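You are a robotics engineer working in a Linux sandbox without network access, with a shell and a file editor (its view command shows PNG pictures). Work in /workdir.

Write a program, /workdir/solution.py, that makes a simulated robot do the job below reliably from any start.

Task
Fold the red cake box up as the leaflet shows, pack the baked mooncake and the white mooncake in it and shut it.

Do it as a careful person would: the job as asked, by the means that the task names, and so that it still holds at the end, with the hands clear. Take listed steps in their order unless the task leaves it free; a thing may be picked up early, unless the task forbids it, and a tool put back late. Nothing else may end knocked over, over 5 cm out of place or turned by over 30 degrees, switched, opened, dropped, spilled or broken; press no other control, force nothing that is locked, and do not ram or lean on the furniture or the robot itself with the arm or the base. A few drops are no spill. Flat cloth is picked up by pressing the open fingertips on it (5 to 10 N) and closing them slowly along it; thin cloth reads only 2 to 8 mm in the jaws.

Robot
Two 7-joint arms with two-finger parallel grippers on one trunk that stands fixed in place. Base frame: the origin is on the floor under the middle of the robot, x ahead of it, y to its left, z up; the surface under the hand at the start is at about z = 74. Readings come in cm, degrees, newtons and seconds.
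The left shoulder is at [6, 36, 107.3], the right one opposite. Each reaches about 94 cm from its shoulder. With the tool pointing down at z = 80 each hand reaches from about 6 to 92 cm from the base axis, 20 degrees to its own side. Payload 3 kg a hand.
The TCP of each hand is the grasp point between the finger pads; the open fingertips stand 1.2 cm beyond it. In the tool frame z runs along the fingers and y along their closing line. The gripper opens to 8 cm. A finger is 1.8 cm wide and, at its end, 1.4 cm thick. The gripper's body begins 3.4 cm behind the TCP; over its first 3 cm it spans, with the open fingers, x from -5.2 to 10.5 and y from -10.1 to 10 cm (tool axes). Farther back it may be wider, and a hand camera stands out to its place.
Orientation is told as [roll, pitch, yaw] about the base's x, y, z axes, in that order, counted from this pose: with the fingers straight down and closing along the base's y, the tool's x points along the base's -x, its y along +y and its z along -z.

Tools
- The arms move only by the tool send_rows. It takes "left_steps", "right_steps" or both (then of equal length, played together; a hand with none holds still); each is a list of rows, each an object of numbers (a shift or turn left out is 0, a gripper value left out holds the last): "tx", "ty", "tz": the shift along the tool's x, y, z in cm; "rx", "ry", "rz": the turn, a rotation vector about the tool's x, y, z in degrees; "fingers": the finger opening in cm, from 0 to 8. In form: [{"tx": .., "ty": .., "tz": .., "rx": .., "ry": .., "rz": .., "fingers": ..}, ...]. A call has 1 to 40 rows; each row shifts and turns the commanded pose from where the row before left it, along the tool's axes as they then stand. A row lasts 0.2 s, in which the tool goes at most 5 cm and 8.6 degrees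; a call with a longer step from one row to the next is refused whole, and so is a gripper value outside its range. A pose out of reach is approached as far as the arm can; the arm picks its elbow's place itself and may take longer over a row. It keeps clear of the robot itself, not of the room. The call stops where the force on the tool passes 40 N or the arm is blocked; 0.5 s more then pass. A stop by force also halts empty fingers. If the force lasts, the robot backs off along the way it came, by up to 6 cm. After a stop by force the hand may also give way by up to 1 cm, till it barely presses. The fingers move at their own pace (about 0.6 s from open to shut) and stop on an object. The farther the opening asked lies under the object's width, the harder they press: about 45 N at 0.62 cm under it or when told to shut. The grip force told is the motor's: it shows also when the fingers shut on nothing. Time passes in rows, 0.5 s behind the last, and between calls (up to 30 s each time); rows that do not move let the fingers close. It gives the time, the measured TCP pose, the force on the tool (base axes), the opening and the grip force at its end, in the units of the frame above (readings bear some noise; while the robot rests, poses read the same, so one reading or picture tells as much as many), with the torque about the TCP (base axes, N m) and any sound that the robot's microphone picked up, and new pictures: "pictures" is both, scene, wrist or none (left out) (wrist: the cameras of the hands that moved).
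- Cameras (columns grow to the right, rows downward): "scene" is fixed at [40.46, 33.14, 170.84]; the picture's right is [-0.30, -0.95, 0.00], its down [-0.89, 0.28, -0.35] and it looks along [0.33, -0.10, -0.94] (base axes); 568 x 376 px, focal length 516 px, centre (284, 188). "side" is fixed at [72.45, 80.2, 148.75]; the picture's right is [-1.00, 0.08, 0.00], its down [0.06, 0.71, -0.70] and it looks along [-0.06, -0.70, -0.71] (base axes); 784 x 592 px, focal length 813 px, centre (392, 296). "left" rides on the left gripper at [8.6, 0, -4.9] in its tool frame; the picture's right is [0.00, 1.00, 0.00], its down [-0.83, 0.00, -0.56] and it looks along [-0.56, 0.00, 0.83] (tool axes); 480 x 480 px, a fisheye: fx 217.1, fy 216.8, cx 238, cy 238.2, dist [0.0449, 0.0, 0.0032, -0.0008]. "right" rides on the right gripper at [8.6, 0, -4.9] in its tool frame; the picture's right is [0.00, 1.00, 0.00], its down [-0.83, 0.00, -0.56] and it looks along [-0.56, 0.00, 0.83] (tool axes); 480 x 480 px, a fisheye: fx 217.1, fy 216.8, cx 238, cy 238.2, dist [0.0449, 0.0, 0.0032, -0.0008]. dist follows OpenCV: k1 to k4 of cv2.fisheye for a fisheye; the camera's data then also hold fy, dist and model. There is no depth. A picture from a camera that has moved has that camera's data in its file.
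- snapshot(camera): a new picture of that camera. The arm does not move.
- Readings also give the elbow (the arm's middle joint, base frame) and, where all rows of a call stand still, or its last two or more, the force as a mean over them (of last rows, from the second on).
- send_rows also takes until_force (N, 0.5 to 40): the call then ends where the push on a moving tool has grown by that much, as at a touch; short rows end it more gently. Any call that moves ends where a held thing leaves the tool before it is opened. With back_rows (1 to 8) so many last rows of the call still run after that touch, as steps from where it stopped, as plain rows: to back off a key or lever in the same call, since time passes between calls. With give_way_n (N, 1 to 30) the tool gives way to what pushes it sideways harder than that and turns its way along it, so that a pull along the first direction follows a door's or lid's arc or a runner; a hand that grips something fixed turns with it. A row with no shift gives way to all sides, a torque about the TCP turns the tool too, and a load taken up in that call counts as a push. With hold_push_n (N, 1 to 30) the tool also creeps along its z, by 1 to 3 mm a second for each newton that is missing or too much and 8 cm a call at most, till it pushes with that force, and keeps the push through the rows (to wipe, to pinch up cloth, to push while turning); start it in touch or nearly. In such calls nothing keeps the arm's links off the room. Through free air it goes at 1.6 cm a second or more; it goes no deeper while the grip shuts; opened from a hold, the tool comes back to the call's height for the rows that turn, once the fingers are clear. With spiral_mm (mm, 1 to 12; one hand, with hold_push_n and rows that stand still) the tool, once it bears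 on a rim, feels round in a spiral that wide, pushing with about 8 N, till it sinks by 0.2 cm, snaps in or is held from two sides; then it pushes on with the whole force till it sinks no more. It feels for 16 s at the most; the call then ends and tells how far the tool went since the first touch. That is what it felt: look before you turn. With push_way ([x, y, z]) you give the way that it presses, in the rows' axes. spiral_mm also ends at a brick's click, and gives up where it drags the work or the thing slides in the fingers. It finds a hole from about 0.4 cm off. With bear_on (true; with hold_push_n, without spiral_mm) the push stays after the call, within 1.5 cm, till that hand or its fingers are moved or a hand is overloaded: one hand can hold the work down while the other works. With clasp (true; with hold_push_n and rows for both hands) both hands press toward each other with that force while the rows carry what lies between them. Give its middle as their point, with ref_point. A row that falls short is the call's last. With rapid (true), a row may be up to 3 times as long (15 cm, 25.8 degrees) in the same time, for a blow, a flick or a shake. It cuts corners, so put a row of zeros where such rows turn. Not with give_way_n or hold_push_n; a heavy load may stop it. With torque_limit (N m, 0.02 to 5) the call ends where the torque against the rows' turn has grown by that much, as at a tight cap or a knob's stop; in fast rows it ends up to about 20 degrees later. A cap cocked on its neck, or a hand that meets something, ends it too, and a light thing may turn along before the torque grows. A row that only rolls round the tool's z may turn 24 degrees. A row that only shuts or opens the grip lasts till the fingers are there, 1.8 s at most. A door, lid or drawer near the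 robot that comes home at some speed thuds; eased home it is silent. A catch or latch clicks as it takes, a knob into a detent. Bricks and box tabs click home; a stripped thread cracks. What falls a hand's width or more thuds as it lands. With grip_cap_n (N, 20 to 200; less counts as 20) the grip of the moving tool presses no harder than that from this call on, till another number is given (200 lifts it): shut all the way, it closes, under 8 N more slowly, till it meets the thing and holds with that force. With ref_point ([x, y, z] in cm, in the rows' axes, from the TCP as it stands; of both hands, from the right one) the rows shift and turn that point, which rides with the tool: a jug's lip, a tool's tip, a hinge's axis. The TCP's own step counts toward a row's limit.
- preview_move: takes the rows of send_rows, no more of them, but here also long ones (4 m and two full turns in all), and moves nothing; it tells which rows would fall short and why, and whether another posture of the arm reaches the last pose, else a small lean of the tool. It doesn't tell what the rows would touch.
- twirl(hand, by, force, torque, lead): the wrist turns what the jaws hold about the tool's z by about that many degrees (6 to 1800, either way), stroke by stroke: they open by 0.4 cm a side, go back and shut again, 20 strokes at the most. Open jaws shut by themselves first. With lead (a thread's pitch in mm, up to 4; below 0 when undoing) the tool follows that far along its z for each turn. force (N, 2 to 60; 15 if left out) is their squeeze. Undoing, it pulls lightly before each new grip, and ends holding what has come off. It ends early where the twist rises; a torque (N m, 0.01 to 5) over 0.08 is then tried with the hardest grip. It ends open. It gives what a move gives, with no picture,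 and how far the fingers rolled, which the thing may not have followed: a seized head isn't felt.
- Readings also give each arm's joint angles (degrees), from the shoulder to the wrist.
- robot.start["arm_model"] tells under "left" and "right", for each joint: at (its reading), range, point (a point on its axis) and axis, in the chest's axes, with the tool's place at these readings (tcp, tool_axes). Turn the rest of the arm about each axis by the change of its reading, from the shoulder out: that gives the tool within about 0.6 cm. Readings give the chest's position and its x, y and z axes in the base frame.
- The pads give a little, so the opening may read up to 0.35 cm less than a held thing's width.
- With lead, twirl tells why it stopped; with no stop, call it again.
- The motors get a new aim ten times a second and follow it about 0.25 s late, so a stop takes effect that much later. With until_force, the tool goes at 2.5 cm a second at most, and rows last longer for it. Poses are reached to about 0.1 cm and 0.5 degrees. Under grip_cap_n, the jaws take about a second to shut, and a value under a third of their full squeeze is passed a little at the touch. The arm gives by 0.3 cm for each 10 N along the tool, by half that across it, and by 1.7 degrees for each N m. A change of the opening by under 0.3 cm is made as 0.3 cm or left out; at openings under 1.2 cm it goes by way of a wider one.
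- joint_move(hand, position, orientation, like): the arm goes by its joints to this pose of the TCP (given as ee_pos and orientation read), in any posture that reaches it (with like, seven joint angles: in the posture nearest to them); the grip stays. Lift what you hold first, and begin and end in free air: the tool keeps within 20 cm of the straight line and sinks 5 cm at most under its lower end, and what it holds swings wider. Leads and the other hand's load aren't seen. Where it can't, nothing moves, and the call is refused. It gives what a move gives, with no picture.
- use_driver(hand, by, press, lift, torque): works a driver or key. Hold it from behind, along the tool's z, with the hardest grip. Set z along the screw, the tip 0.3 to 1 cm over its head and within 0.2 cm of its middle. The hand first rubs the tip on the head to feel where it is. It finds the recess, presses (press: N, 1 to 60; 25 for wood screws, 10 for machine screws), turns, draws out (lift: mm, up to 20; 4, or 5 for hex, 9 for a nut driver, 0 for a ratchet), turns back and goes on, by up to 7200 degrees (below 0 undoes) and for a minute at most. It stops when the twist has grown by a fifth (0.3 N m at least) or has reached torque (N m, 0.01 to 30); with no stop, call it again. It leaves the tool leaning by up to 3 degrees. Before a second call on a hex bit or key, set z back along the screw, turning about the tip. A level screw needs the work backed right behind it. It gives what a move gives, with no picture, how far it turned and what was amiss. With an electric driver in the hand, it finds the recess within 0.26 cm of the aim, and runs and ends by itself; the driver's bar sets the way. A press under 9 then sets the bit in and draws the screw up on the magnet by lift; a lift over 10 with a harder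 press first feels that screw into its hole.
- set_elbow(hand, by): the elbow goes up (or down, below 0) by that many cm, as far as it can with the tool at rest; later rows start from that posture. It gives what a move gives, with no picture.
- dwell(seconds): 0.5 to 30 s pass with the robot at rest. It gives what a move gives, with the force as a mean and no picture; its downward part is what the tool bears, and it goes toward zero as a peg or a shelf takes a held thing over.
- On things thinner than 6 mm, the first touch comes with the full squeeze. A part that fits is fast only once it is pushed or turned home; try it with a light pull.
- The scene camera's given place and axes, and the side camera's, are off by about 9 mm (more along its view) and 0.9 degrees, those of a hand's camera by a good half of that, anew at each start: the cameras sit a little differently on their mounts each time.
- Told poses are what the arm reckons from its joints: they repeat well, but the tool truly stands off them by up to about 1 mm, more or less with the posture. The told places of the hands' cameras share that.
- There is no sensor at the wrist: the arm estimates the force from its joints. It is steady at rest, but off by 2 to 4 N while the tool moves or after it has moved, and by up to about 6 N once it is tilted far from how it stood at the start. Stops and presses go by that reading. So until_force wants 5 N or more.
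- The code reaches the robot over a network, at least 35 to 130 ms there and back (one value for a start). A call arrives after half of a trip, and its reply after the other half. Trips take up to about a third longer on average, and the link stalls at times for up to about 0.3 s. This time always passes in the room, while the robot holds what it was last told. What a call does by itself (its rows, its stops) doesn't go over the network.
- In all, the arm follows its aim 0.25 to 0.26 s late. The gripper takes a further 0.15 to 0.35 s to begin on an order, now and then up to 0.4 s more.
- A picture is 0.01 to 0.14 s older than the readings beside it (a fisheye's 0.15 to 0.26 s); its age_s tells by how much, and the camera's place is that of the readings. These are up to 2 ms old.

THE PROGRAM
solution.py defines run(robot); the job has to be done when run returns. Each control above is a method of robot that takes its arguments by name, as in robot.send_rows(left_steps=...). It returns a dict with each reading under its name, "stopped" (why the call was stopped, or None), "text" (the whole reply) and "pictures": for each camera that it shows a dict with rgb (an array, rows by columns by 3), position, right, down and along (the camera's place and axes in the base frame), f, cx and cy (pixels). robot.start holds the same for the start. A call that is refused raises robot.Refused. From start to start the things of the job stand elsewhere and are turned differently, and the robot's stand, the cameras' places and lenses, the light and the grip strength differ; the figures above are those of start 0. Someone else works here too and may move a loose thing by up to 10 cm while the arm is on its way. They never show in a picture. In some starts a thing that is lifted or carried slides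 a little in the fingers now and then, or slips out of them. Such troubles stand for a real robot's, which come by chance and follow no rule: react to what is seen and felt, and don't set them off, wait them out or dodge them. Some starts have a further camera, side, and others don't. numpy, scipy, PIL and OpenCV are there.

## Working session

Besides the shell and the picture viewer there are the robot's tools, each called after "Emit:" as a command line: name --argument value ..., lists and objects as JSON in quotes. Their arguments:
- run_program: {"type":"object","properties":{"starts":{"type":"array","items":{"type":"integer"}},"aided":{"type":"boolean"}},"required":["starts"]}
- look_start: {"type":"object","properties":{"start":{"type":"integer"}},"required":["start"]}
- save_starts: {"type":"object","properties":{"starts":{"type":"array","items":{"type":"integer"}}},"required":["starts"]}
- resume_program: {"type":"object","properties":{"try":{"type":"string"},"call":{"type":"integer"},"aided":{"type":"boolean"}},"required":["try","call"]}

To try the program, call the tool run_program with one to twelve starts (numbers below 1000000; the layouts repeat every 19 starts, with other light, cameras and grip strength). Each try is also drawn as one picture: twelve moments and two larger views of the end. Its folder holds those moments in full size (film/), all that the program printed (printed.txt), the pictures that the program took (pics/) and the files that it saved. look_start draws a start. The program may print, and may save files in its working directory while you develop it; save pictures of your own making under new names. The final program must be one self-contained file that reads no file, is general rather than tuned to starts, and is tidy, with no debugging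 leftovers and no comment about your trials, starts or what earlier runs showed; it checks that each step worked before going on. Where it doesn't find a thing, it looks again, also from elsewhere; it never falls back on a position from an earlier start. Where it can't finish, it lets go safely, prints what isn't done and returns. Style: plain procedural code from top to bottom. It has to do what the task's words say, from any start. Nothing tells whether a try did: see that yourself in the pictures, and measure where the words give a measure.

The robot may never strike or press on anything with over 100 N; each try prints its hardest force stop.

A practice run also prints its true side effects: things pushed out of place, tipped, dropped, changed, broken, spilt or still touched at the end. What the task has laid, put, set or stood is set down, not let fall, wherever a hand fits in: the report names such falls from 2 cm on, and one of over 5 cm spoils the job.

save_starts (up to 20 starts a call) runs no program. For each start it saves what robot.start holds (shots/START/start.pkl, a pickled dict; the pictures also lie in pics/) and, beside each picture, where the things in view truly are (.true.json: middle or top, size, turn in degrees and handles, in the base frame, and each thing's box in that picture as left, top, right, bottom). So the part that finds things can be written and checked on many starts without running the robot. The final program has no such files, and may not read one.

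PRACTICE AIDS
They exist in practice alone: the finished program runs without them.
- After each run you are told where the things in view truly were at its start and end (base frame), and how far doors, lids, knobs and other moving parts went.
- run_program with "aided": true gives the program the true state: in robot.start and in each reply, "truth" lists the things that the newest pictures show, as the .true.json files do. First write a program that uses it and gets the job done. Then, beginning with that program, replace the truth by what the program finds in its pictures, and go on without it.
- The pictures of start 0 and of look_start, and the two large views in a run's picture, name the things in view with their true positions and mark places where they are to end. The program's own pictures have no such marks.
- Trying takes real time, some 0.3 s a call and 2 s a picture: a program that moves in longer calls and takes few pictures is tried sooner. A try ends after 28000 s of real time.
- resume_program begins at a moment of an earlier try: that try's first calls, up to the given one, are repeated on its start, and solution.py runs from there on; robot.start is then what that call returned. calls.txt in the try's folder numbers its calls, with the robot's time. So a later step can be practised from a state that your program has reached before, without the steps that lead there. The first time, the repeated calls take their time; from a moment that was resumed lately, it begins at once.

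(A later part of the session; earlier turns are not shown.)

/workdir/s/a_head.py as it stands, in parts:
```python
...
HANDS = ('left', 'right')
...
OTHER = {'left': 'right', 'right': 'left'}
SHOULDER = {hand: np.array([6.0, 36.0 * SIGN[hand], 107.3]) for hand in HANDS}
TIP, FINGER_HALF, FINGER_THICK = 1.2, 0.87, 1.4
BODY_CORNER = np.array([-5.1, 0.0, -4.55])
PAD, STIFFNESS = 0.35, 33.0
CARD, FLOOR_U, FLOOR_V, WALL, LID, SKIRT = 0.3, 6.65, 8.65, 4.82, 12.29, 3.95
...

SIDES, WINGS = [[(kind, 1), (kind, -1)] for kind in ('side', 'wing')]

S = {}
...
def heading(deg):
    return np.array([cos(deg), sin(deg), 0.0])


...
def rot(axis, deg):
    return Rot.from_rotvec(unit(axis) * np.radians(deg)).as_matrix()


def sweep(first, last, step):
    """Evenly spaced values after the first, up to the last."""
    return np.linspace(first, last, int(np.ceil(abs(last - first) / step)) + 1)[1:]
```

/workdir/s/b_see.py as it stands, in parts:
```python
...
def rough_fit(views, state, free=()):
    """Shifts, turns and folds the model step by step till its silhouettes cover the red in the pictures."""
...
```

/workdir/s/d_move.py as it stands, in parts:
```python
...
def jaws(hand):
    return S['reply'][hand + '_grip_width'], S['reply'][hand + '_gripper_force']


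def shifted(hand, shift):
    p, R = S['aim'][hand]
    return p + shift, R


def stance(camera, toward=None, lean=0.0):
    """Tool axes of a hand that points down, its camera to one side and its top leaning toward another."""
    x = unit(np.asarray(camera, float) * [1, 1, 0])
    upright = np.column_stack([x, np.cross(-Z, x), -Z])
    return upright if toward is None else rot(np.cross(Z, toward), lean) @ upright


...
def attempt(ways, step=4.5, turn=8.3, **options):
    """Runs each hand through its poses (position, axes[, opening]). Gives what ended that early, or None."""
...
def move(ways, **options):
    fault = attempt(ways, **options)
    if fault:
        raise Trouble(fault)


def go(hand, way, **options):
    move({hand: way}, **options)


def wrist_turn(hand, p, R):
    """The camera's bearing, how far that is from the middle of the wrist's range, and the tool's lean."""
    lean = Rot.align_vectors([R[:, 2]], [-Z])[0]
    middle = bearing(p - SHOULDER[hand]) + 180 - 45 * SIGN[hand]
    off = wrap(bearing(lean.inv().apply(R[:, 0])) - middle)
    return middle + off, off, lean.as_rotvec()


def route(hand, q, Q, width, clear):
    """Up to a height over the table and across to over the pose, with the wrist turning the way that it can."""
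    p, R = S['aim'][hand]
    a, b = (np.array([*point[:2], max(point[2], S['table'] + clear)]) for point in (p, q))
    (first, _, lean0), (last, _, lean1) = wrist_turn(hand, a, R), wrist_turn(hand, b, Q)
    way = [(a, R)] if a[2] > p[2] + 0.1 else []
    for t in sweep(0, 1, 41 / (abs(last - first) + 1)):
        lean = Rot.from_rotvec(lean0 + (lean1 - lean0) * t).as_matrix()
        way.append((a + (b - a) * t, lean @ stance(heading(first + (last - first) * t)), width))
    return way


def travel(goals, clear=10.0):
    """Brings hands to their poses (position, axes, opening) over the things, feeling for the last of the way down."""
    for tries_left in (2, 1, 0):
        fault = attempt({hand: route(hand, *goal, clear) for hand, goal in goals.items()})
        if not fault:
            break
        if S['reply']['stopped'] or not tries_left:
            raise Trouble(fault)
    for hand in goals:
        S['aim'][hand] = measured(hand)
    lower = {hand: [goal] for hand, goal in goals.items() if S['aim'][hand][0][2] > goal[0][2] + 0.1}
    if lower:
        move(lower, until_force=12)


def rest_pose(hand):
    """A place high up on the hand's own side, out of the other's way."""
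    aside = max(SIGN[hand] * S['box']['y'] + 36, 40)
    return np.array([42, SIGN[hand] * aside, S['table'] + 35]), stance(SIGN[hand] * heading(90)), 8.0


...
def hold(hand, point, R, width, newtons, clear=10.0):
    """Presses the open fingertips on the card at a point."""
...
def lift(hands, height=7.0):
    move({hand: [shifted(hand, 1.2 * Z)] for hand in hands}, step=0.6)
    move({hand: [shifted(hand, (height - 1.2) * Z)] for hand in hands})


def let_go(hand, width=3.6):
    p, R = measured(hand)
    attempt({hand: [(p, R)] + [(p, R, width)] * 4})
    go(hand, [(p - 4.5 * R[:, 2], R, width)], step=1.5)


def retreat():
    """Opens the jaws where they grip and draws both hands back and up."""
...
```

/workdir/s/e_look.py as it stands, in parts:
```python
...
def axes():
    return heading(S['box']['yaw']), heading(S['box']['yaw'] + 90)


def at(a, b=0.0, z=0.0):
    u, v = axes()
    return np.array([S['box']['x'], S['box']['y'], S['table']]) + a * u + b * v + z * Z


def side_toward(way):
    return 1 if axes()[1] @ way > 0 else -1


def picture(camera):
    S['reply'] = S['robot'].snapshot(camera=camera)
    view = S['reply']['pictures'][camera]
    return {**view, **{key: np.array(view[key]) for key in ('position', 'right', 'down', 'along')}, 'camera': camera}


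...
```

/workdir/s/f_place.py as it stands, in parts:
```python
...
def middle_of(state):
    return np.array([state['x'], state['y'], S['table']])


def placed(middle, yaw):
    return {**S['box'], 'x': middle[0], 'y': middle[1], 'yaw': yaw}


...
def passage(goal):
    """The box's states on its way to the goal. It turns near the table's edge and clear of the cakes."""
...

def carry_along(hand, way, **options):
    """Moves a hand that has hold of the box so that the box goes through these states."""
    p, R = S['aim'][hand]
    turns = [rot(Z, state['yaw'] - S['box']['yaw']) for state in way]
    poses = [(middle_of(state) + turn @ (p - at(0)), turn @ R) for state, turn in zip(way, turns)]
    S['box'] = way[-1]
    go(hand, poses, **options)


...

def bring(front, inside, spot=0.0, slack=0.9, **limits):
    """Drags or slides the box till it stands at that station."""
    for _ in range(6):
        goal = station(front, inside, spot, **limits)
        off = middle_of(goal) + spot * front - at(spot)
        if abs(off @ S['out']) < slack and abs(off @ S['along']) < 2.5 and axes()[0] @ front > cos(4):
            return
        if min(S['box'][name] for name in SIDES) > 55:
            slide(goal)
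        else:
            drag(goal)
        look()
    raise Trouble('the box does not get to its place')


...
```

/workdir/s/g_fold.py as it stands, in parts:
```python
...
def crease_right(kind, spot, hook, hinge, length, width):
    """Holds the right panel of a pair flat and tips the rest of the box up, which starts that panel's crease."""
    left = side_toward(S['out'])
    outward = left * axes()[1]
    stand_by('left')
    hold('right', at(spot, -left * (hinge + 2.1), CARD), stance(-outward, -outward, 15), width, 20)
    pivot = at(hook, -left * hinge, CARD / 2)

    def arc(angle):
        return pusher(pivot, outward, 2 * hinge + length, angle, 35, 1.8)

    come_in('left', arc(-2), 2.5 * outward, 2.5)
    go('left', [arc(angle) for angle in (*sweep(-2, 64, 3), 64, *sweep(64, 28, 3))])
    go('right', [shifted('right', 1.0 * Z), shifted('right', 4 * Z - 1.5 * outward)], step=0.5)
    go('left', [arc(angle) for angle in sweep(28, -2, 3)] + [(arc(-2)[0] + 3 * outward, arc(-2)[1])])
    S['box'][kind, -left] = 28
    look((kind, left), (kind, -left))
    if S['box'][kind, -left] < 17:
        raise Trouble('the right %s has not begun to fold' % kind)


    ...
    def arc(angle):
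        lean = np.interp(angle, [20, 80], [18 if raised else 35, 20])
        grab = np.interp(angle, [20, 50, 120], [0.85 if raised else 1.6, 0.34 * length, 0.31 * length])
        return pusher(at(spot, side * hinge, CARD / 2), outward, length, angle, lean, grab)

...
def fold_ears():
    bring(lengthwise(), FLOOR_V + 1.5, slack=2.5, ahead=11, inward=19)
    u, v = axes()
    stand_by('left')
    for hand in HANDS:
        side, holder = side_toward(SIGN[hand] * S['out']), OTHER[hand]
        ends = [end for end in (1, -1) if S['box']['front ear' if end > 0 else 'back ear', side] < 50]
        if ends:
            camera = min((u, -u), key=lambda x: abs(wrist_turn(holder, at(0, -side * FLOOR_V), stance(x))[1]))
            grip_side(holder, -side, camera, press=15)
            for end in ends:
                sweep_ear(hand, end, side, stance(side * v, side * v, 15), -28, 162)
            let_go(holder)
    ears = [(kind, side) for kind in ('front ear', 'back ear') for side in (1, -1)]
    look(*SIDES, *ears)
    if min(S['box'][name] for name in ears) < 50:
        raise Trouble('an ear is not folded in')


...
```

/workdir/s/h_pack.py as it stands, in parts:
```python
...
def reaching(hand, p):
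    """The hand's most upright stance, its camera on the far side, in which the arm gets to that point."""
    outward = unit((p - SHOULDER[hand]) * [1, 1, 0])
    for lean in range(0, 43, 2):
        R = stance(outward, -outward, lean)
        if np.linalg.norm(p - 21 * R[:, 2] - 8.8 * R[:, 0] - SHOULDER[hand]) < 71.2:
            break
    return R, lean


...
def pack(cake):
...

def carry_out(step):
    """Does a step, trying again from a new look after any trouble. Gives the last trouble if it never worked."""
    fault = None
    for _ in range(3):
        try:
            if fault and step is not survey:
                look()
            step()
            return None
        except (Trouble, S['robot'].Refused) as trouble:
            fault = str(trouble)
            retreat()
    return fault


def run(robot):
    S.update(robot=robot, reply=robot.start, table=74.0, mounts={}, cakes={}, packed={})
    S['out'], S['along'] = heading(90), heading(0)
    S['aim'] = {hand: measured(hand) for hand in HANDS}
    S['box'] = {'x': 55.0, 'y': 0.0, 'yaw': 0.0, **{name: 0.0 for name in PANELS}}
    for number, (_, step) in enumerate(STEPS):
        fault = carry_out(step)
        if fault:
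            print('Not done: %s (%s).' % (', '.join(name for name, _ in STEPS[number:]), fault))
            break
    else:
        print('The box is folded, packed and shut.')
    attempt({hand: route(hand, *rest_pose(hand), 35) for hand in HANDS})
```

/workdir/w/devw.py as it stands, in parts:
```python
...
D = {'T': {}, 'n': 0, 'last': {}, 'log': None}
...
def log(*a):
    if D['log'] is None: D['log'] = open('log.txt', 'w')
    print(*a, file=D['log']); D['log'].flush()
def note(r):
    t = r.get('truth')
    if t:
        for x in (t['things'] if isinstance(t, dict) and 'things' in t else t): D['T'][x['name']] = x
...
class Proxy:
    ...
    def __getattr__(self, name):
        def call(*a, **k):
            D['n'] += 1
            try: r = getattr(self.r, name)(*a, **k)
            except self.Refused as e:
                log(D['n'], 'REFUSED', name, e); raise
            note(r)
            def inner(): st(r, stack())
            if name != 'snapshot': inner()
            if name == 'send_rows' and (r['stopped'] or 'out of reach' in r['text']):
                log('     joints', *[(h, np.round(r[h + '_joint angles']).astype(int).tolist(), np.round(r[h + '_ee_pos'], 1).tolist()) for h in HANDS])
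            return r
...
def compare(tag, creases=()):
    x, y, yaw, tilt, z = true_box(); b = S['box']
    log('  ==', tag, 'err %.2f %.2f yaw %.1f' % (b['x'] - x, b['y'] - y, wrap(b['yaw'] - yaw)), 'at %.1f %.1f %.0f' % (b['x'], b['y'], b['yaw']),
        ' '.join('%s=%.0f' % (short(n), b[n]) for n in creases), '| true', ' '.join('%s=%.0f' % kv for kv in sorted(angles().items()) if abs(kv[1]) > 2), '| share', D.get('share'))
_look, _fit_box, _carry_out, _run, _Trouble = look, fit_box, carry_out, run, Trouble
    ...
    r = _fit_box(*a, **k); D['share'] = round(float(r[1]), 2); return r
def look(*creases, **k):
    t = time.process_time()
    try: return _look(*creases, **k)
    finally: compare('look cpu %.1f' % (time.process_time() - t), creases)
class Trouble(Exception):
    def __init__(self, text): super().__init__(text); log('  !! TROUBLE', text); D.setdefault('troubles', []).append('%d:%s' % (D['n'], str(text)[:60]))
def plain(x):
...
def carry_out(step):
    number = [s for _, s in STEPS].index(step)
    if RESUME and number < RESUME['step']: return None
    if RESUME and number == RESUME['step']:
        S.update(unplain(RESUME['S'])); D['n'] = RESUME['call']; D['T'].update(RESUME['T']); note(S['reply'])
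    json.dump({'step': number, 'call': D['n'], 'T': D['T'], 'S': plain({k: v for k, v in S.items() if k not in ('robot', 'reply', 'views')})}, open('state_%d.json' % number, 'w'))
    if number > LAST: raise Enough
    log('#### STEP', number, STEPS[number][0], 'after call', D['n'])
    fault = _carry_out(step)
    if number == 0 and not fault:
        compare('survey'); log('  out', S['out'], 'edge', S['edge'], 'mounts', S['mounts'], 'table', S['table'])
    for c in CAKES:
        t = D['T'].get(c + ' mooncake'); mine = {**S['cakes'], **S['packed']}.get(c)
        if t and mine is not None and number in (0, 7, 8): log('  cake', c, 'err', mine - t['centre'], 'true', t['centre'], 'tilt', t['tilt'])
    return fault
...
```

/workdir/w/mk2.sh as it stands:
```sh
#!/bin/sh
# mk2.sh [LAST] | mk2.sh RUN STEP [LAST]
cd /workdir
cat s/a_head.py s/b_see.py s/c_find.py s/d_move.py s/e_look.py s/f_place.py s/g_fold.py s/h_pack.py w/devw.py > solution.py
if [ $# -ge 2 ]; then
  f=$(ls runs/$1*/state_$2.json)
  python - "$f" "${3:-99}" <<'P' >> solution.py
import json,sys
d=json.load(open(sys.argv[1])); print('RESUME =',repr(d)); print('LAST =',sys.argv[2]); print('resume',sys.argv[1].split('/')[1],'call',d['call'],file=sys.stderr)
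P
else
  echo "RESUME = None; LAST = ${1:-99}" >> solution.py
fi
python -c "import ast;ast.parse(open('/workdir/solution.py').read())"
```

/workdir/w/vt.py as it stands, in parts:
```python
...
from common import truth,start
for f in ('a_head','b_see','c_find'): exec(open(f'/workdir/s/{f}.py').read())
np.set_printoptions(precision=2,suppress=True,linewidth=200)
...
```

```bash
cd /workdir
for r in 013 016 017 018; do echo "-- $r"; cut -c1-210 runs/${r}_start13/printed.txt | tail -24; done
```

```text
-- 013
hold t10 |r -1.96 -0.35 1.79 F -3 -0 11 w8.0 |box 0.0 0.0 0.1 y94 t0  
drag 10.2 t14 |r -1.26 9.84 1.79 F -2 -3 10 w8.0 |box 0.6 7.0 0.1 y95 t0  
holdB t18 |r -14.71 -9.76 1.68 F -4 2 21 w8.0 |box 0.0 0.0 0.2 y95 t0  
under t22 |l -3.43 14.30 -1.78 F -3 11 1 w3.0 |r -14.71 -9.76 1.68 F -3 2 21 w8.0 |box 0.0 0.0 0.2 y95 t0  
R 20 t25 |l -3.39 12.85 6.50 F 2 5 -1 w3.0 |r -14.66 -9.83 1.70 F -3 0 21 w8.0 |box 0.0 -0.6 2.7 y94 t17 llw=15 ls=17 rs=9 
R 45 t27 |l -3.50 7.57 14.68 F 0 2 -1 w3.0 |r -14.64 -9.85 1.72 F -3 -1 23 w8.0 |box 0.1 -2.5 6.1 y94 t43 bw=-1 llw=40 ls=43 l=1 rs=8 
R 64 t29 |l -3.54 1.82 18.85 F -0 2 -1 w3.0 |r -14.64 -9.85 1.73 F -3 -0 25 w8.0 |box 0.1 -5.0 7.9 y94 t63 bw=-2 llw=59 ls=63 l=2 rbe=1 rs=6 
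  ! left stopped in row 19 (left hand): the force on the tool passed its limit at 43 N (the readings are from after the stop); the commanded pose is now the measured one [ 0.03 -0.02  1.79] [ 1.44 -1.2  -0.07] 
back t34 |l -3.47 13.81 0.80 F -1 2 1 w3.1 |r -14.62 -9.92 1.70 F -0 -2 5 w8.0 |box 0.1 -0.7 3.1 y94 t20 llw=20 ls=20 l=-1 rbe=1 rs=1 stopped in row 19 (left hand): the force on the tool passed its limit at 43 
  ! right None [ 0.1  -0.13  0.54] [-0.2  0.4  0. ] 
released t36 |l -3.49 13.82 0.82 F -1 4 2 w3.0 |r -14.62 -10.91 5.12 F -1 1 -1 w8.0 |box 0.1 -0.3 0.7 y95 t3 lbe=-1 llw=20 ls=21 rbe=1 rs=1 
hold floor t40 |l -3.54 14.15 0.82 F 1 2 -2 w3.0 |r 0.07 -4.75 1.63 F -4 1 14 w8.0 |box -0.0 -0.3 0.2 y95 t1 lbe=-1 llw=20 ls=22 rbe=1 rs=9 
A 45 t44 |l 0.04 12.99 2.77 F -0 7 -1 w6.0 |r 0.04 -5.08 1.60 F -4 -8 14 w8.0 |box 0.0 -0.8 0.1 y94 t0 lbe=-1 llw=20 ls=22 rbe=1 rs=33 
A 90 t46 |l -0.02 10.15 4.09 F 0 4 -0 w6.0 |r 0.05 -5.05 1.60 F -3 -6 14 w8.0 |box 0.0 -0.8 0.1 y94 t0 lbe=-1 llw=20 ls=22 rbe=1 rs=74 
A 135 t48 |l 0.10 7.84 3.52 F 0 4 2 w6.0 |r 0.05 -5.04 1.60 F -4 -7 14 w8.0 |box 0.0 -0.8 0.1 y94 t0 lbe=-1 llw=20 ls=22 rbe=1 rs=122 
A 165 t50 |l 0.12 6.98 2.80 F -5 12 15 w6.1 |r 0.05 -5.04 1.60 F -2 -7 13 w8.0 |box 0.0 -0.8 0.1 y94 t0 lbe=-1 llw=20 ls=22 rbe=-19 rfe=-19 rs=144 
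at B t52 |l 0.17 6.74 2.69 F -2 4 12 w6.0 |r 0.02 -15.57 1.77 F -1 -0 0 w6.0 |box 0.0 -1.0 0.1 y94 t0 lbe=-1 llw=20 ls=22 rbe=-23 rfe=-23 rs=146 
B 45 t54 |l 0.20 6.83 2.67 F -1 5 11 w6.0 |r 0.03 -13.14 3.02 F -3 -9 6 w6.0 |box 0.1 -0.9 0.1 y95 t0 lbe=-1 llw=20 ls=52 rbe=-25 rfe=-24 rs=147 
B 90 t56 |l 0.20 6.82 2.65 F -1 5 12 w6.0 |r 0.00 -10.08 4.25 F -0 -3 -0 w6.0 |box 0.1 -0.9 0.1 y95 t0 lbe=-1 llw=20 ls=102 rbe=-26 rfe=-26 rs=147 
B 135 t59 |l 0.19 6.81 2.64 F -1 4 11 w6.0 |r 0.05 -7.99 3.55 F 1 -9 3 w6.0 |box 0.1 -0.9 0.1 y95 t0 lbe=-3 lfe=-3 llw=20 ls=138 rbe=-28 rfe=-27 rs=148 
B 165 t61 |l 0.20 6.84 2.63 F -0 5 10 w6.0 |r 0.10 -7.55 3.06 F -6 -18 27 w6.0 |box 0.1 -0.8 0.1 y95 t0 lbe=-21 lfe=-21 llw=20 ls=147 rbe=-28 rfe=-28 rs=148 
open t64 |l -0.02 11.48 3.81 F -0 0 0 w6.0 |r -0.03 -11.52 3.72 F 0 1 -0 w6.0 |box 0.1 -0.1 0.2 y95 t0 lbe=-9 lfe=-9 llw=20 ls=81 rbe=-13 rfe=-13 rs=88 
up t65 |l -0.12 11.48 13.78 F 0 -0 -2 w6.0 |r -0.02 -11.50 13.73 F -1 1 -1 w6.0 |box 0.1 -0.1 0.2 y95 t0 lbe=-9 lfe=-9 llw=20 ls=81 rbe=-13 rfe=-13 rs=88 
-- 016
hold t73 |l -0.27 11.53 13.82 F -1 -1 -0 w6.0 |r 0.10 -9.27 3.26 F -4 -1 10 w0.3 |box -0.1 0.0 0.2 y95 t0 lbe=-9 lfe=-9 llw=20 ls=76 rbe=-13 rfe=-13 rs=88 
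30 t77 |l 11.47 8.11 3.05 F 1 1 -1 w0.0 |r 0.15 -9.31 3.22 F -1 -1 10 w0.3 |box 0.0 0.0 0.2 y95 t0 lbe=-9 lfe=-9 llw=20 ls=77 rbe=-13 rfe=28 rs=88 
90 t79 |l 8.37 5.49 4.09 F 1 -0 -2 w0.0 |r 0.15 -9.31 3.22 F -1 -1 10 w0.3 |box -0.0 -0.1 0.2 y96 t0 lbe=-9 lfe=-9 llw=20 ls=77 rbe=-13 rfe=82 rs=91 
160 t81 |l 3.81 6.74 4.14 F -1 -0 0 w0.0 |r 0.09 -9.24 3.19 F -4 1 9 w0.3 |box -0.1 0.0 0.2 y95 t0 fw=1 lbe=-9 lfe=-9 llw=20 ls=76 rbe=-13 rfe=158 rs=78 
rest t84 |l 9.64 6.21 7.61 F -0 1 -0 w0.0 |r 0.13 -9.26 3.18 F -2 -0 8 w0.3 |box 0.0 0.0 0.2 y95 t0 fw=1 lbe=-9 lfe=-9 llw=20 ls=76 rbe=-13 rfe=86 rs=77 
30 t88 |l -11.40 8.13 2.99 F -1 1 -1 w0.0 |r 0.16 -9.26 3.15 F -2 -0 10 w0.3 |box 0.0 0.0 0.2 y95 t0 fw=1 lbe=-9 lfe=-9 llw=20 ls=77 rbe=27 rfe=86 rs=85 
90 t90 |l -8.31 5.50 4.04 F -1 -0 -1 w0.0 |r 0.17 -9.25 3.15 F -0 -1 11 w0.3 |box 0.1 -0.0 0.1 y95 t0 fw=1 lbe=-9 lfe=-9 llw=20 ls=76 rbe=81 rfe=86 rs=92 
160 t92 |l -3.65 6.70 4.18 F -1 0 -0 w0.0 |r 0.17 -9.25 3.15 F 0 -1 11 w0.3 |box 0.1 -0.0 0.1 y95 t0 fw=1 lbe=-9 lfe=-9 llw=20 ls=76 rbe=157 rfe=86 rs=77 
rest t94 |l -9.66 6.14 7.69 F -1 -0 -2 w0.0 |r 0.17 -9.26 3.14 F -0 -2 10 w0.3 |box 0.0 0.0 0.1 y95 t0 fw=1 lbe=-9 lfe=-9 llw=20 ls=77 rbe=80 rfe=86 rs=76 
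free t97 |l -9.61 6.12 7.67 F -0 -0 -2 w0.0 |r 0.19 -10.24 7.42 F 0 -0 -1 w3.6 |box 0.1 -0.0 0.2 y95 t0 fw=1 lbe=-9 lfe=-9 llw=20 ls=77 rbe=80 rfe=86 rs=76 
hold t105 |l 0.19 9.13 3.29 F -1 1 6 w0.3 |r 0.06 -10.23 7.54 F -0 1 0 w3.6 |box 0.2 -0.3 0.2 y95 t0 fw=1 lbe=-9 lfe=-9 llw=20 ls=77 rbe=80 rfe=86 rs=77 
30 t110 |l 0.20 9.13 3.28 F 1 -1 5 w0.3 |r 11.53 -8.09 3.03 F -0 -1 -1 w0.0 |box 0.2 -0.3 0.2 y95 t0 lbe=-9 lfe=30 llw=20 ls=86 rbe=80 rfe=86 rs=77 
90 t112 |l 0.16 9.14 3.28 F -1 1 7 w0.3 |r 8.40 -5.55 4.03 F 1 1 -0 w0.0 |box -0.0 -0.3 0.2 y95 t0 lbe=-9 lfe=85 llw=20 ls=90 rbe=80 rfe=86 rs=77 
160 t114 |l 0.13 9.09 3.26 F -1 0 8 w0.3 |r 3.76 -6.65 4.17 F -1 0 0 w0.0 |box -0.0 -0.3 0.1 y95 t0 lbe=-9 lfe=153 llw=20 ls=73 rbe=80 rfe=86 rs=77 
rest t116 |l 0.17 9.10 3.26 F -0 -1 4 w0.3 |r 9.72 -6.16 7.62 F 0 -1 -0 w0.0 |box 0.1 -0.3 0.2 y95 t0 lbe=-9 lfe=78 llw=20 ls=72 rbe=80 rfe=86 rs=77 
30 t120 |l 0.17 9.15 3.26 F -1 -1 5 w0.3 |r -11.43 -8.06 2.96 F -1 -0 -0 w0.0 |box 0.1 -0.3 0.2 y95 t0 lbe=29 lfe=78 llw=20 ls=86 rbe=80 rfe=86 rs=77 
90 t122 |l 0.18 9.14 3.25 F -1 -1 6 w0.3 |r -8.40 -5.43 4.04 F -1 -0 -0 w0.0 |box 0.2 -0.3 0.2 y95 t0 lbe=81 lfe=78 llw=20 ls=88 rbe=80 rfe=86 rs=77 
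160 t124 |l 0.18 9.14 3.25 F -1 0 6 w0.3 |r -3.73 -6.65 4.17 F -2 1 -1 w0.0 |box 0.2 -0.3 0.1 y95 t0 lbe=151 lfe=78 llw=20 ls=74 rbe=80 rfe=86 rs=77 
rest t127 |l 0.13 9.14 3.24 F -1 1 6 w0.3 |r -9.63 -6.09 7.64 F 1 -0 -0 w0.0 |box 0.1 -0.3 0.2 y95 t0 lbe=77 lfe=78 llw=20 ls=72 rbe=80 rfe=86 rs=77 
free t129 |l 0.19 10.06 7.63 F 0 -1 -0 w3.6 |r -9.61 -6.11 7.63 F 1 -0 -0 w0.0 |box 0.1 -0.3 0.2 y95 t0 lbe=77 lfe=78 llw=20 ls=72 rbe=80 rfe=86 rs=77 
up t130 |l 0.20 10.13 13.60 F -0 -1 -2 w3.6 |r -9.70 -6.15 13.72 F -0 1 0 w0.0 |box 0.1 -0.3 0.2 y95 t0 lbe=77 lfe=78 llw=20 ls=72 rbe=80 rfe=86 rs=77 
-- 017
[ 49.9 -24.9  74. ] [1.   0.09 0.  ]
grip t139 |l 1.54 26.31 17.61 F -0 0 -1 w3.6 |r -4.12 -8.73 3.32 F 0 1 1 w0.3 |box 0.1 -0.1 0.2 y95 t0 lbe=77 lfe=78 llw=20 ls=88 rbe=80 rfe=86 rs=77 
slid t143 |l 20.47 0.89 17.62 F 0 0 -1 w3.6 |r -4.18 -8.85 3.34 F -1 1 4 w0.3 |box 0.0 0.0 0.2 y-180 t0 lbe=77 lfe=78 llw=20 ls=88 rbe=80 rfe=86 rs=77 
pressed t144 |l 20.48 0.90 17.60 F 0 0 -1 w3.6 |r -4.14 -8.87 3.33 F 1 3 12 w0.3 |box 0.0 0.0 0.2 y-180 t0 lbe=77 lfe=78 llw=20 ls=88 rbe=80 rfe=86 rs=77 
under t151 |l 18.97 3.07 -2.75 F 1 1 -2 w3.0 |r -4.15 -8.94 3.34 F -0 0 11 w0.3 |box -0.0 -0.1 0.2 y-180 t0 lbe=77 lfe=78 llw=20 ls=88 rbe=80 rfe=86 rs=77 
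(16.5, 0, 40, 3) t152 |l 18.57 3.02 -0.07 F 5 2 -1 w2.9 |r -4.19 -8.96 3.32 F -2 -0 10 w0.3 |box -0.1 -0.1 0.2 y-180 t0 fw=9 iw=5 lbe=77 lfe=78 llw=20 ls=88 rbe=80 rfe=86 rs=77 wt=6 
(15.2, 2.6, 40, 3) t154 |l 17.24 3.02 2.59 F 2 1 -2 w3.0 |r -4.22 -8.97 3.32 F -2 -0 10 w0.3 |box -0.1 -0.1 0.2 y-179 t0 fw=19 iw=11 lbe=77 lfe=78 llw=20 ls=88 rbe=80 rfe=86 rs=77 wt=12 
(13.3, 4.7, 40, 3) t156 |l 15.36 3.02 4.71 F 3 0 -0 w3.0 |r -4.23 -8.98 3.31 F -2 -0 11 w0.3 |box -0.2 -0.1 0.2 y-179 t0 fw=37 iw=10 lbe=77 lfe=83 llw=20 ls=87 rbe=80 rfe=86 rs=77 wt=11 
(10.1, 6.3, 40, 3) t157 |l 12.10 2.99 6.27 F 2 -1 -1 w3.0 |r -4.23 -8.96 3.31 F -2 -0 10 w0.3 |box -0.2 0.0 0.2 y-179 t0 fw=67 iw=5 lbe=77 lfe=87 llw=20 ls=88 rbe=80 rfe=86 rs=77 wt=7 
(7.3, 6.3, 40, 3) t159 |l 9.24 3.01 6.37 F 2 -1 1 w3.0 |r -4.23 -8.96 3.31 F -2 -0 10 w0.3 |box -0.2 0.0 0.1 y-179 t0 fw=90 iw=5 lbe=77 lfe=90 llw=20 ls=88 rbe=80 rfe=90 rs=77 wt=6 
(4.5, 6.0, 40, 3) t160 |l 6.74 2.95 6.06 F 9 2 2 w2.9 |r -4.48 -9.03 3.31 F -6 -2 10 w0.3 |box -0.7 0.0 0.2 y-177 t0 fw=92 iw=9 lbe=77 lfe=112 llw=20 ls=87 rbe=80 rfe=98 rs=79 wt=40 
(3.6, 5.2, 38, 4.05) t162 |l 6.33 2.92 5.49 F 13 4 13 w4.0 |r -4.49 -9.02 3.30 F -6 -1 10 w0.3 |box -0.8 0.0 0.1 y-177 t0 fw=92 iw=17 lbe=77 lfe=115 llw=20 ls=87 rbe=80 rfe=99 rs=82 wt=55 
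(3.4, 4.5, 32, 4.0) t163 |l 5.89 2.81 5.26 F 7 1 15 w4.1 |r -4.49 -9.01 3.30 F -6 -1 10 w0.3 |box -0.8 0.0 0.1 y-177 t0 fw=91 iw=39 lbe=77 lfe=109 llw=20 ls=88 rbe=80 rfe=98 rs=83 wt=54 
free t166 |l 5.66 2.91 4.80 F 1 -2 5 w4.1 |r -14.04 -9.22 13.51 F 1 0 -1 w3.6 |box -0.8 0.0 0.1 y-177 t0 fw=91 iw=38 lbe=77 lfe=92 llw=20 ls=88 rbe=80 rfe=96 rs=86 wt=67 
(3.5, 3.7, 24, 3.6) t168 |l 5.51 2.97 4.35 F -1 -0 4 w3.6 |r -14.02 -9.25 13.47 F 1 0 -1 w3.6 |box -0.8 0.0 0.1 y-177 t0 fw=90 iw=36 lbe=77 lfe=91 llw=20 ls=89 rbe=80 rfe=92 rs=89 wt=88 
(4.0, 2.8, 15, 2.9) t169 |l 5.50 3.00 3.89 F -1 1 3 w2.9 |r -14.02 -9.25 13.47 F 1 -0 -0 w3.6 |box -0.3 0.1 0.1 y-177 t0 fw=88 iw=41 lbe=77 lfe=90 llw=20 ls=90 rbe=80 rfe=90 rs=90 wt=97 
(4.8, 2.2, 7, 2.0) t170 |l 5.79 2.98 3.52 F -1 -0 5 w1.9 |r -14.02 -9.25 13.48 F 1 0 -1 w3.6 |box -0.3 0.3 0.1 y-180 t0 fw=89 iw=61 lbe=77 lfe=90 llw=20 ls=90 rbe=80 rfe=90 rs=90 wt=98 
(5.5, 2.0, 0, 1.3) t172 |l 5.88 2.96 3.70 F -4 1 6 w1.9 |r -14.02 -9.25 13.48 F 1 0 -1 w3.6 |box 0.0 0.3 0.2 y180 t0 bw=1 fw=89 iw=62 lbe=77 lfe=90 llw=20 ls=90 rbe=80 rfe=90 rs=90 wt=97 
pinch t173 |l 6.00 2.95 3.62 F -4 1 6 w1.9 |r -14.02 -9.25 13.48 F 1 0 -1 w3.6 |box 0.0 0.3 0.2 y180 t0 bw=1 fw=89 iw=63 lbe=77 lfe=90 llw=20 ls=90 rbe=80 rfe=90 rs=90 wt=96 
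let go t176 |l 6.19 3.00 8.12 F -1 1 -1 w3.5 |r -14.03 -9.27 13.46 F 1 -0 -1 w3.6 |box -0.2 0.3 0.2 y-180 t0 fw=59 iw=37 lbe=76 lfe=83 llw=20 ls=82 rbe=80 rfe=87 rs=88 wt=61 
-- 018
start t168 |l 6.43 2.66 4.35 F -1 -0 4 w3.6 g1 |r -13.67 -8.54 13.48 F 1 0 -1 w3.6 g0 |box 0.0 0.0 0.1 y-177 t0 fw=90 iw=36 lbe=77 lfe=91 llw=20 ls=89 rbe=80 rfe=92 rs=89 wt=88 
(3.2, 3.0, 15, 3.7) t170 |l 5.42 2.98 3.59 F 0 1 3 w3.6 g2 |r -13.67 -8.55 13.49 F 1 0 -1 w3.6 g0 |box 0.0 0.1 0.1 y-177 t0 fw=88 iw=35 lbe=77 lfe=90 llw=20 ls=90 rbe=80 rfe=90 rs=90 wt=96 
(3.4, 2.0, 7, 3.45) t171 |l 5.34 3.01 2.89 F -2 0 3 w3.4 g1 |r -13.67 -8.54 13.48 F 1 0 -0 w3.6 g0 |box 0.0 0.1 0.1 y-177 t0 fw=88 iw=46 lbe=77 lfe=90 llw=20 ls=90 rbe=80 rfe=90 rs=90 wt=97 
(3.9, 1.3, 0, 2.9) t173 |l 5.48 3.00 2.32 F -0 1 3 w2.8 g2 |r -13.67 -8.55 13.49 F 1 1 -0 w3.6 g0 |box 0.0 0.1 0.1 y-177 t0 fw=89 iw=59 lbe=77 lfe=90 llw=20 ls=90 rbe=80 rfe=90 rs=90 wt=97 
(4.3, 1.1, 0, 2.5) t174 |l 5.58 2.97 2.30 F -2 1 4 w2.5 g4 |r -13.67 -8.55 13.49 F 1 1 -1 w3.6 g0 |box -0.1 0.0 0.1 y-177 t0 fw=89 iw=65 lbe=77 lfe=90 llw=20 ls=90 rbe=80 rfe=90 rs=90 wt=95 
(4.7, 1.1, 0, 2.1) t175 |l 5.73 3.00 2.27 F -3 1 4 w2.3 g11 |r -13.67 -8.54 13.49 F 1 1 -0 w3.6 g0 |box -0.1 0.0 0.1 y-177 t0 fw=89 iw=74 lbe=77 lfe=90 llw=20 ls=89 rbe=80 rfe=90 rs=90 wt=89 
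  ! left stopped in row 3 (left hand): the held thing left the tool; the commanded pose is now the measured one [ 0.02  0.13 -0.08] [-0.7 -0.   0. ] stopped in row 3 (left hand): the held thing left the tool; t
(5.1, 1.1, 0, 1.7) t177 |l 6.07 2.98 2.22 F 1 1 0 w1.7 g0 |r -13.68 -8.55 13.48 F 1 1 -1 w3.6 g0 |box -0.2 0.0 0.2 y-177 t0 fw=90 iw=108 lbe=77 lfe=90 llw=20 ls=88 rbe=80 rfe=90 rs=89 wt=70 stopped in row 3 (le
(5.5, 1.1, 0, 1.3) t178 |l 6.20 3.04 2.34 F -0 0 0 w1.3 g0 |r -13.67 -8.55 13.48 F 1 0 -1 w3.6 g0 |box -0.2 0.0 0.2 y-177 t0 fw=90 iw=108 lbe=77 lfe=90 llw=20 ls=88 rbe=80 rfe=90 rs=89 wt=70 
pinch t180 |l 6.20 3.04 2.34 F -1 0 0 w0.9 g41 |r -13.67 -8.55 13.48 F 1 0 -1 w3.6 g0 |box -0.2 0.0 0.2 y-177 t0 fw=90 iw=107 lbe=76 lfe=90 llw=20 ls=88 rbe=80 rfe=90 rs=88 wt=73 
(5.7, 1.2, 6, 1.1) t182 |l 6.38 3.09 2.35 F -1 1 -1 w0.9 g41 |r -13.67 -8.55 13.48 F 1 0 -1 w3.6 g0 |box -0.2 0.1 0.8 y-177 t6 bw=-1 fw=90 iw=107 lbe=76 lfe=90 llw=20 ls=88 rbe=80 rfe=90 rs=88 wt=73 
(5.7, 1.3, 12, 1.1) t184 |l 6.50 3.11 2.34 F 0 1 -0 w0.9 g41 |r -13.67 -8.55 13.48 F 1 0 -1 w3.6 g0 |box -0.2 0.1 1.5 y-177 t11 bw=-1 fw=90 iw=107 lbe=76 lfe=90 llw=20 ls=88 rbe=80 rfe=90 rs=88 wt=73 
(5.7, 1.1, 0, 1.1) t186 |l 6.27 3.06 2.32 F -0 1 -0 w0.9 g41 |r -13.67 -8.55 13.48 F 0 0 -1 w3.6 g0 |box -0.1 0.1 0.2 y-177 t0 fw=90 iw=107 lbe=76 lfe=90 llw=20 ls=88 rbe=80 rfe=90 rs=88 wt=73 
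let go t188 |l 6.27 3.18 6.85 F -0 1 -0 w3.6 g0 |r -13.66 -8.55 13.49 F 0 0 -0 w3.6 g0 |box -0.1 0.2 0.2 y-177 t0 fw=90 iw=104 lbe=76 lfe=90 llw=20 ls=88 rbe=80 rfe=90 rs=88 wt=74 
```

```bash
cd /workdir; cat w/f3.py | tail -32; echo ----; cat w/f4.py | tail -25; ls runs/043_start6/film runs/043_start6/pics | head -60 | tr '\n' ' '
```

```text
def run(robot):
    begin(robot); c, u, v = S['box']; print(c, u)
    go('left', [shifted('left', np.array([0, 16., 4]))])
    grip_wall('right', at(-3.8, -FLOOR_V, 0.15), 88, -u, 20, press=0); st('grip')
    turn = 90 - np.degrees(np.arctan2(u[1], u[0]))
    slide_box('right', np.array([50, -19.0, 74]), turn); st('slid')
    go('right', [shifted('right', -0.4 * Z)], step=0.3); st('pressed')
    snap()
    c, u, v = true_box()
    P = lambda *a: roller(*a, 3.0, v)
    p, R, w = P(19.5, -2.7, 40, 3)
    travel('left', p, R, w)
    go('left', [P(17.0, -2.7, 40, 3)], step=0.8); st('under')
    for k in [(16.5, 0, 40, 3), (15.2, 2.6, 40, 3), (13.3, 4.7, 40, 3), (10.1, 6.3, 40, 3), (7.3, 6.3, 40, 3), (4.5, 6.0, 40, 3)]:
        go('left', [P(*k)], step=0.7); st(str(k))
    snap()
    for k in [(3.6, 5.2, 38, 4.05), (3.4, 4.5, 32, 4.0)]:
        go('left', [P(*k)], step=0.3); st(str(k))
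    snap()
    let_go('right'); go('right', [shifted('right', 6 * Z - 8 * u)]); st('free')
    for k in [(3.5, 3.7, 24, 3.6), (4.0, 2.8, 15, 2.9), (4.8, 2.2, 7, 2.0), (5.5, 2.0, 0, 1.3)]:
        go('left', [P(*k)], step=0.3, turn=3); st(str(k))
    snap()
    go('left', [P(5.65, 2.0, 0, 1.3)[:2] + (0,)] * 6, grip_cap_n=40); st('pinch')
    let_go('left'); st('let go')
    go('left', [shifted('left', 6 * Z + 6 * u)])
    snap()
----

def run(robot):
    begin(robot); c, u, v = true_box(); st('start')
    S['aim']['right'] = measured('right')
    P = lambda *a: roller(*a, 3.0, v)
    for k in [(3.2, 3.0, 15, 3.7), (3.4, 2.0, 7, 3.45), (3.9, 1.3, 0, 2.9), (4.3, 1.1, 0, 2.5), (4.7, 1.1, 0, 2.1), (5.1, 1.1, 0, 1.7), (5.5, 1.1, 0, 1.3)]:
        go('left', [P(*k)] * 3, step=0.3, turn=3, grip_cap_n=200); st(str(k))
    go('left', [P(5.7, 1.1, 0, 1.1)[:2] + (0,)] * 6); st('pinch')
    snap()
    for k in [(5.7, 1.2, 6, 1.1), (5.7, 1.3, 12, 1.1), (5.7, 1.1, 0, 1.1)]:
        go('left', [P(*k)[:2]] * 3, step=0.3, turn=2); st(str(k))
    let_go('left'); st('let go')
    go('left', [shifted('left', 6 * Z + 6 * u)])
    snap()
runs/043_start6/film: 00_0s.png 01_20s.png 02_46s.png 03_66s.png 04_94s.png 05_119s.png 06_143s.png 07_171s.png 08_213s.png 09_268s.png 10_338s.png 11_354s.png  runs/043_start6/pics: 000_left.json 000_left.png 000_right.json 000_right.png 000_scene.json 000_scene.png 000_side.json 000_side.png 002_scene.json 002_scene.png 004_left.json 004_left.png 005_right.json 005_right.png 009_left.json 009_left.png 010_right.json 010_right.png 012_left.json 012_left.png 013_right.json 013_right.png 016_scene.json 016_scene.png 022_scene.json 022_scene.png 028_left.json 028_left.png 029_right.json 029_right.png 037_scene.json 037_scene.png 043_left.json 043_left.png 044_right.json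 044_right.png 060_left.json 060_left.png 061_right.json 061_right.png 097_left.json 097_left.png 098_right.json 098_right.png 102_scene.json 
```

```bash
cd /workdir
python - <<'E'
import re
def sub(f, a, b, n=1):
    p='/workdir/s/'+f+'.py'; s=open(p).read(); assert s.count(a)>=1, (f,a); open(p,'w').write(s.replace(a,b) if n==0 else s.replace(a,b,n))
sub('e_look', """    S['reply'] = S['robot'].snapshot(camera=camera)
    view = S['reply']['pictures'][camera]
""", """    view = S['robot'].snapshot(camera=camera)['pictures'][camera]
""")
# route: limit the lean near the shoulder
sub('d_move', """def route(hand, q, Q, width, clear):""", """def stretch(hand, p, R):
    \"\"\"How far the wrist is from the shoulder.\"\"\"
    return np.linalg.norm(p - HAND_LENGTH * R[:, 2] - SHOULDER[hand])


def strain(hand, p, R):
    \"\"\"How hard a pose is for the arm: 0 when easy, about 1 at its limits.\"\"\"
    return max(abs(stretch(hand, p, R) - 58) / 21, abs(wrist_turn(hand, p, R)[1]) / 150)


def route(hand, q, Q, width, clear):""")
sub('d_move', """    way = [(a, R)] if a[2] > p[2] + 0.1 else []
    for t in sweep(0, 1, 41 / (abs(last - first) + 1)):
        lean = Rot.from_rotvec(lean0 + (lean1 - lean0) * t).as_matrix()
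        way.append((a + (b - a) * t, lean @ stance(heading(first + (last - first) * t)), width))
    return way
""", """    way = []
    for t in (0, *sweep(0, 1, 1 / (1 + abs(last - first) / 40 + np.linalg.norm(b - a) / 20))):
        point, upright = a + (b - a) * t, stance(heading(first + (last - first) * t))
        leans = [Rot.from_rotvec((lean0 + (lean1 - lean0) * t) * k / 5).as_matrix() @ upright for k in range(6)]
        way.append((point, max(leans[::-1], key=lambda turn: min(stretch(hand, point, turn), 30)), width))
    return [way[0][:2], *way[1:]] if a[2] > p[2] + 0.1 else way[1:]
""")
sub('d_move', """    lower = {hand: [goal] for hand, goal in goals.items() if S['aim'][hand][0][2] > goal[0][2] + 0.1}
    if lower:
        move(lower, until_force=12)
""", """    lower = {hand: [goal] for hand, goal in goals.items() if S['aim'][hand][0][2] > goal[0][2] + 0.3}
    if lower:
        move(lower, until_force=12)
""")
sub('a_head', "TIP, FINGER_HALF, FINGER_THICK = 1.2, 0.87, 1.4", "TIP, FINGER_HALF, FINGER_THICK, HAND_LENGTH = 1.2, 0.87, 1.4, 21.0")
sub('h_pack', "p - 21 * R[:, 2]", "p - HAND_LENGTH * R[:, 2]")
sub('f_place', "< 73:", "< 76:")
s=open('/workdir/s/f_place.py').read()
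a=s.index('def carry_along'); b=s.index('def bring')
s=s[:a]+'''def riding(pose, way):
    """The poses of a hand that keeps this hold of the box while the box goes through these states."""
    turns = [rot(Z, state['yaw'] - S['box']['yaw']) for state in way]
    return [(middle_of(state) + turn @ (pose[0] - at(0)), turn @ pose[1]) for state, turn in zip(way, turns)]


def easiest(holds, way):
    """Of several holds (hand, point, axes, ...), the one that strains its arm least all the way."""
    return min(holds, key=lambda hold: max(strain(hold[0], *pose) for pose in riding(hold[1:3], [S['box'], *way])))


def drag(goal):
    """Draws the flat blank over the table under two fingertips on a side panel, where they can turn it best."""
    way, v = passage(goal), axes()[1]
    side = side_toward(-S['out'])
    point = at(0, side * (FLOOR_V + 2.4), CARD)
    hand, _, R = easiest([(h, point, stance(x, -x, 26)) for h in HANDS for x in (v, -v)], way)
    travel({OTHER[hand]: rest_pose(OTHER[hand])}, 28)
    hold(hand, point, R, 8, 14)
    seen = rough_fit([picture('scene')], S['box'])
    if np.linalg.norm(middle_of(seen) - at(0)) > 2:
        S['box'] = seen
    else:
        poses, S['box'] = riding(S['aim'][hand], way), goal
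        go(hand, poses, step=0.8, turn=2)
    lift([hand])


def grip_side(hand, side, camera, a=0.0, lean=0.0, press=0.0):
    """Takes a side wall from above, sets it upright and bears down on it."""
    outward, hinge = side * axes()[1], at(a, side * FLOOR_V, CARD / 2)

    def pose(angle, height):
        turn = rot(np.cross(Z, outward), 90 - angle)
        R = turn @ stance(camera, camera, lean)
        return hinge + height * turn[:, 2] - TIP * R[:, 2], R

    angle = np.clip(S['box']['side', side], 70, 90)
    travel({hand: (*pose(angle, 6), 3.6)})
    go(hand, [pose(angle, 2)], until_force=10)
    go(hand, [(*pose(angle, 2), 0.0)] * 7, grip_cap_n=40)
    if not 0.1 < jaws(hand)[0] < 0.8:
        raise Trouble('the %s hand missed the side wall' % hand)
    go(hand, [pose(91, 2), pose(91, 2 - press / STIFFNESS)], step=0.3, turn=4)


def slide(goal):
    """Slides the box by a side wall."""
    way, u = passage(goal), axes()[0]
    holds = [(h, at(0, side * FLOOR_V, 3), stance(x), side) for h in HANDS for side in (1, -1) for x in (u, -u)]
    hand, _, R, side = easiest(holds, way)
    travel({OTHER[hand]: rest_pose(OTHER[hand])}, 28)
    grip_side(hand, side, R[:, 0])
    poses, S['box'] = riding(S['aim'][hand], way), goal
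    go(hand, poses)
    let_go(hand)


'''+s[b:]
open('/workdir/s/f_place.py','w').write(s)
sub('g_fold', """    go('left', [arc(angle) for angle in (*sweep(-2, 64, 3), 64, *sweep(64, 28, 3))])
""", """    go('left', [arc(angle) for angle in sweep(-2, 46, 3)])
    attempt({'left': [arc(angle) for angle in (*sweep(46, 64, 3), 64)]})
    go('left', [arc(angle) for angle in sweep(55, 28, 3)], step=1.5)
""")
sub('g_fold', """    let_go('right')
    go('right', [shifted('right', 6 * Z - 8 * u)])
    for pose in ((3.5, 3.7, 24, 3.6), (3.2, 3, 15, 3.7),""", """    let_go('right')
    go('right', [shifted('right', 6 * Z - 8 * u)])
    S['box'] = placed(at(-0.8), S['box']['yaw'])
    for pose in ((4.2, 3.7, 24, 3.6), (3.2, 3, 15, 3.7),""")
s=open('/workdir/s/h_pack.py').read()
a=s.index('STEPS = '); b=s.index('def run')
s=s[:a]+'''# Each step: what it does, how, and the creases that may stand at any angle when it has gone wrong.
STEPS = (('finding the blank', survey, None),
         ('folding the sides up', fold_sides, SIDES + EARS),
         ('folding the ears in', fold_ears, SIDES + EARS),
         ('rolling the front wall over', roll_front, SIDES + FRONT),
         ("folding the lid's wings up", fold_wings, WINGS),
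         ("folding the lid's flap up", fold_flap, ['flap']),
         ('raising the back wall', raise_back, BACK),
         ('packing the baked mooncake', lambda: pack('baked'), BACK),
         ('packing the white mooncake', lambda: pack('white'), BACK),
         ('shutting the lid', shut, BACK))


def carry_out(step, creases):
    """Does a step, trying again from a new look after any trouble. Gives the last trouble if it never worked."""
    fault = None
    for _ in range(3):
        try:
            if fault and creases:
                look(*creases)
            step()
            return None
        except (Trouble, S['robot'].Refused) as trouble:
            fault = str(trouble)
            retreat()
    return fault


'''+s[b:]
s=s.replace("for number, (_, step) in enumerate(STEPS):\n        fault = carry_out(step)","for number, (_, step, creases) in enumerate(STEPS):\n        fault = carry_out(step, creases)").replace("name for name, _ in STEPS[number:]","name for name, *_ in STEPS[number:]")
open('/workdir/s/h_pack.py','w').write(s)
sub('a_head', "SIDES, WINGS = [[(kind, 1), (kind, -1)] for kind in ('side', 'wing')]", """SIDES, WINGS = [('side', 1), ('side', -1)], [('wing', 1), ('wing', -1)]
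EARS = [(kind, side) for kind in ('front ear', 'back ear') for side in (1, -1)]
FRONT, BACK = ['front', 'top', 'inner'], ['back', 'lid', 'flap']""")
sub('g_fold', """    ears = [(kind, side) for kind in ('front ear', 'back ear') for side in (1, -1)]
    look(*SIDES, *ears)
    if min(S['box'][name] for name in ears) < 50:""", """    look(*SIDES, *EARS)
    if min(S['box'][name] for name in EARS) < 50:""")
# wrapper
p='/workdir/w/devw.py'; s=open(p).read()
s=s.replace("def carry_out(step):\n    number = [s for _, s in STEPS].index(step)","def carry_out(step, creases):\n    number = [s[1] for s in STEPS].index(step)").replace("_carry_out(step)","_carry_out(step, creases)")
s=s.replace("            note(r)\n            def inner","            note(r)\n            if name != 'snapshot': open('texts.txt', 'a').write('--- %d\\n%s\\n' % (D['n'], r['text']))\n            def inner")
s=s.replace("""def look(*creases, **k):
    t = time.process_time()
    try: return _look(*creases, **k)
    finally: compare(""","""def look(*creases, **k):
    t = time.process_time(); before = dict(S['box'])
    try: return _look(*creases, **k)
    finally:
        import pickle; pickle.dump(dict(before=before, after=S['box'], creases=creases, views=S.get('views'), T=D['T'], mounts=S['mounts'], table=S['table']), open('look_%03d.pkl' % D['n'], 'wb'))
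        compare(""")
s=s.replace("        def call(*a, **k):\n            D['n'] += 1","        def call(*a, **k):\n            D['n'] += 1; D['name'] = name")
open(p,'w').write(s)
E
cat > w/lg.sh <<'E'
#!/bin/sh
# lg.sh RUN START FROM TO [WIDTH]: compact log without routine lines
f=$(ls /workdir/runs/$1_start$2/log.txt)
awk -v a=${3:-0} -v b=${4:-9999} '{ if ($1 ~ /^[0-9]+$/) n=$1 } n>=a && n<=b' $f | grep -v -E "^[0-9]+ t[0-9]+ (travel|lift|hold|stand_by|let_go|retreat|come_in):[^ ]* (\|[lr] [-0-9. ]+F[-0-9. ]+w[0-9.]+ g[-0-9.]+ )*(\|box [-0-9. ]+y-?[0-9]+ t0 )? *$" | sed -E 's/ \(the readings are from after the stop\)//; s/; the commanded pose is now the measured one//; s/approached as far as the arm can: //; s/<[a-z_]+<[a-z_]+ / /' | cut -c1-${5:-260}
E
cat > w/sum.sh <<'E'
#!/bin/sh
# sum.sh RUN: looks, troubles and steps only
for d in /workdir/runs/$1_start*; do echo "=== $(basename $d)"; grep -E "^(####|  ==|  !!|  cake|Traceback)|stopped in|out of reach|REFUSED" $d/log.txt | sed -E 's/ \(the readings are from after the stop\)//; s/; the commanded pose is now the measured one//; s/approached as far as the arm can: //; s/\|[lr] [-0-9. ]+F[-0-9. ]+w[0-9.]+ g[-0-9.]+ //g; s/look cpu [0-9.]+ //' | cut -c1-${2:-210}; done
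E
sh w/mk2.sh 3
```

```text
(no output)
```

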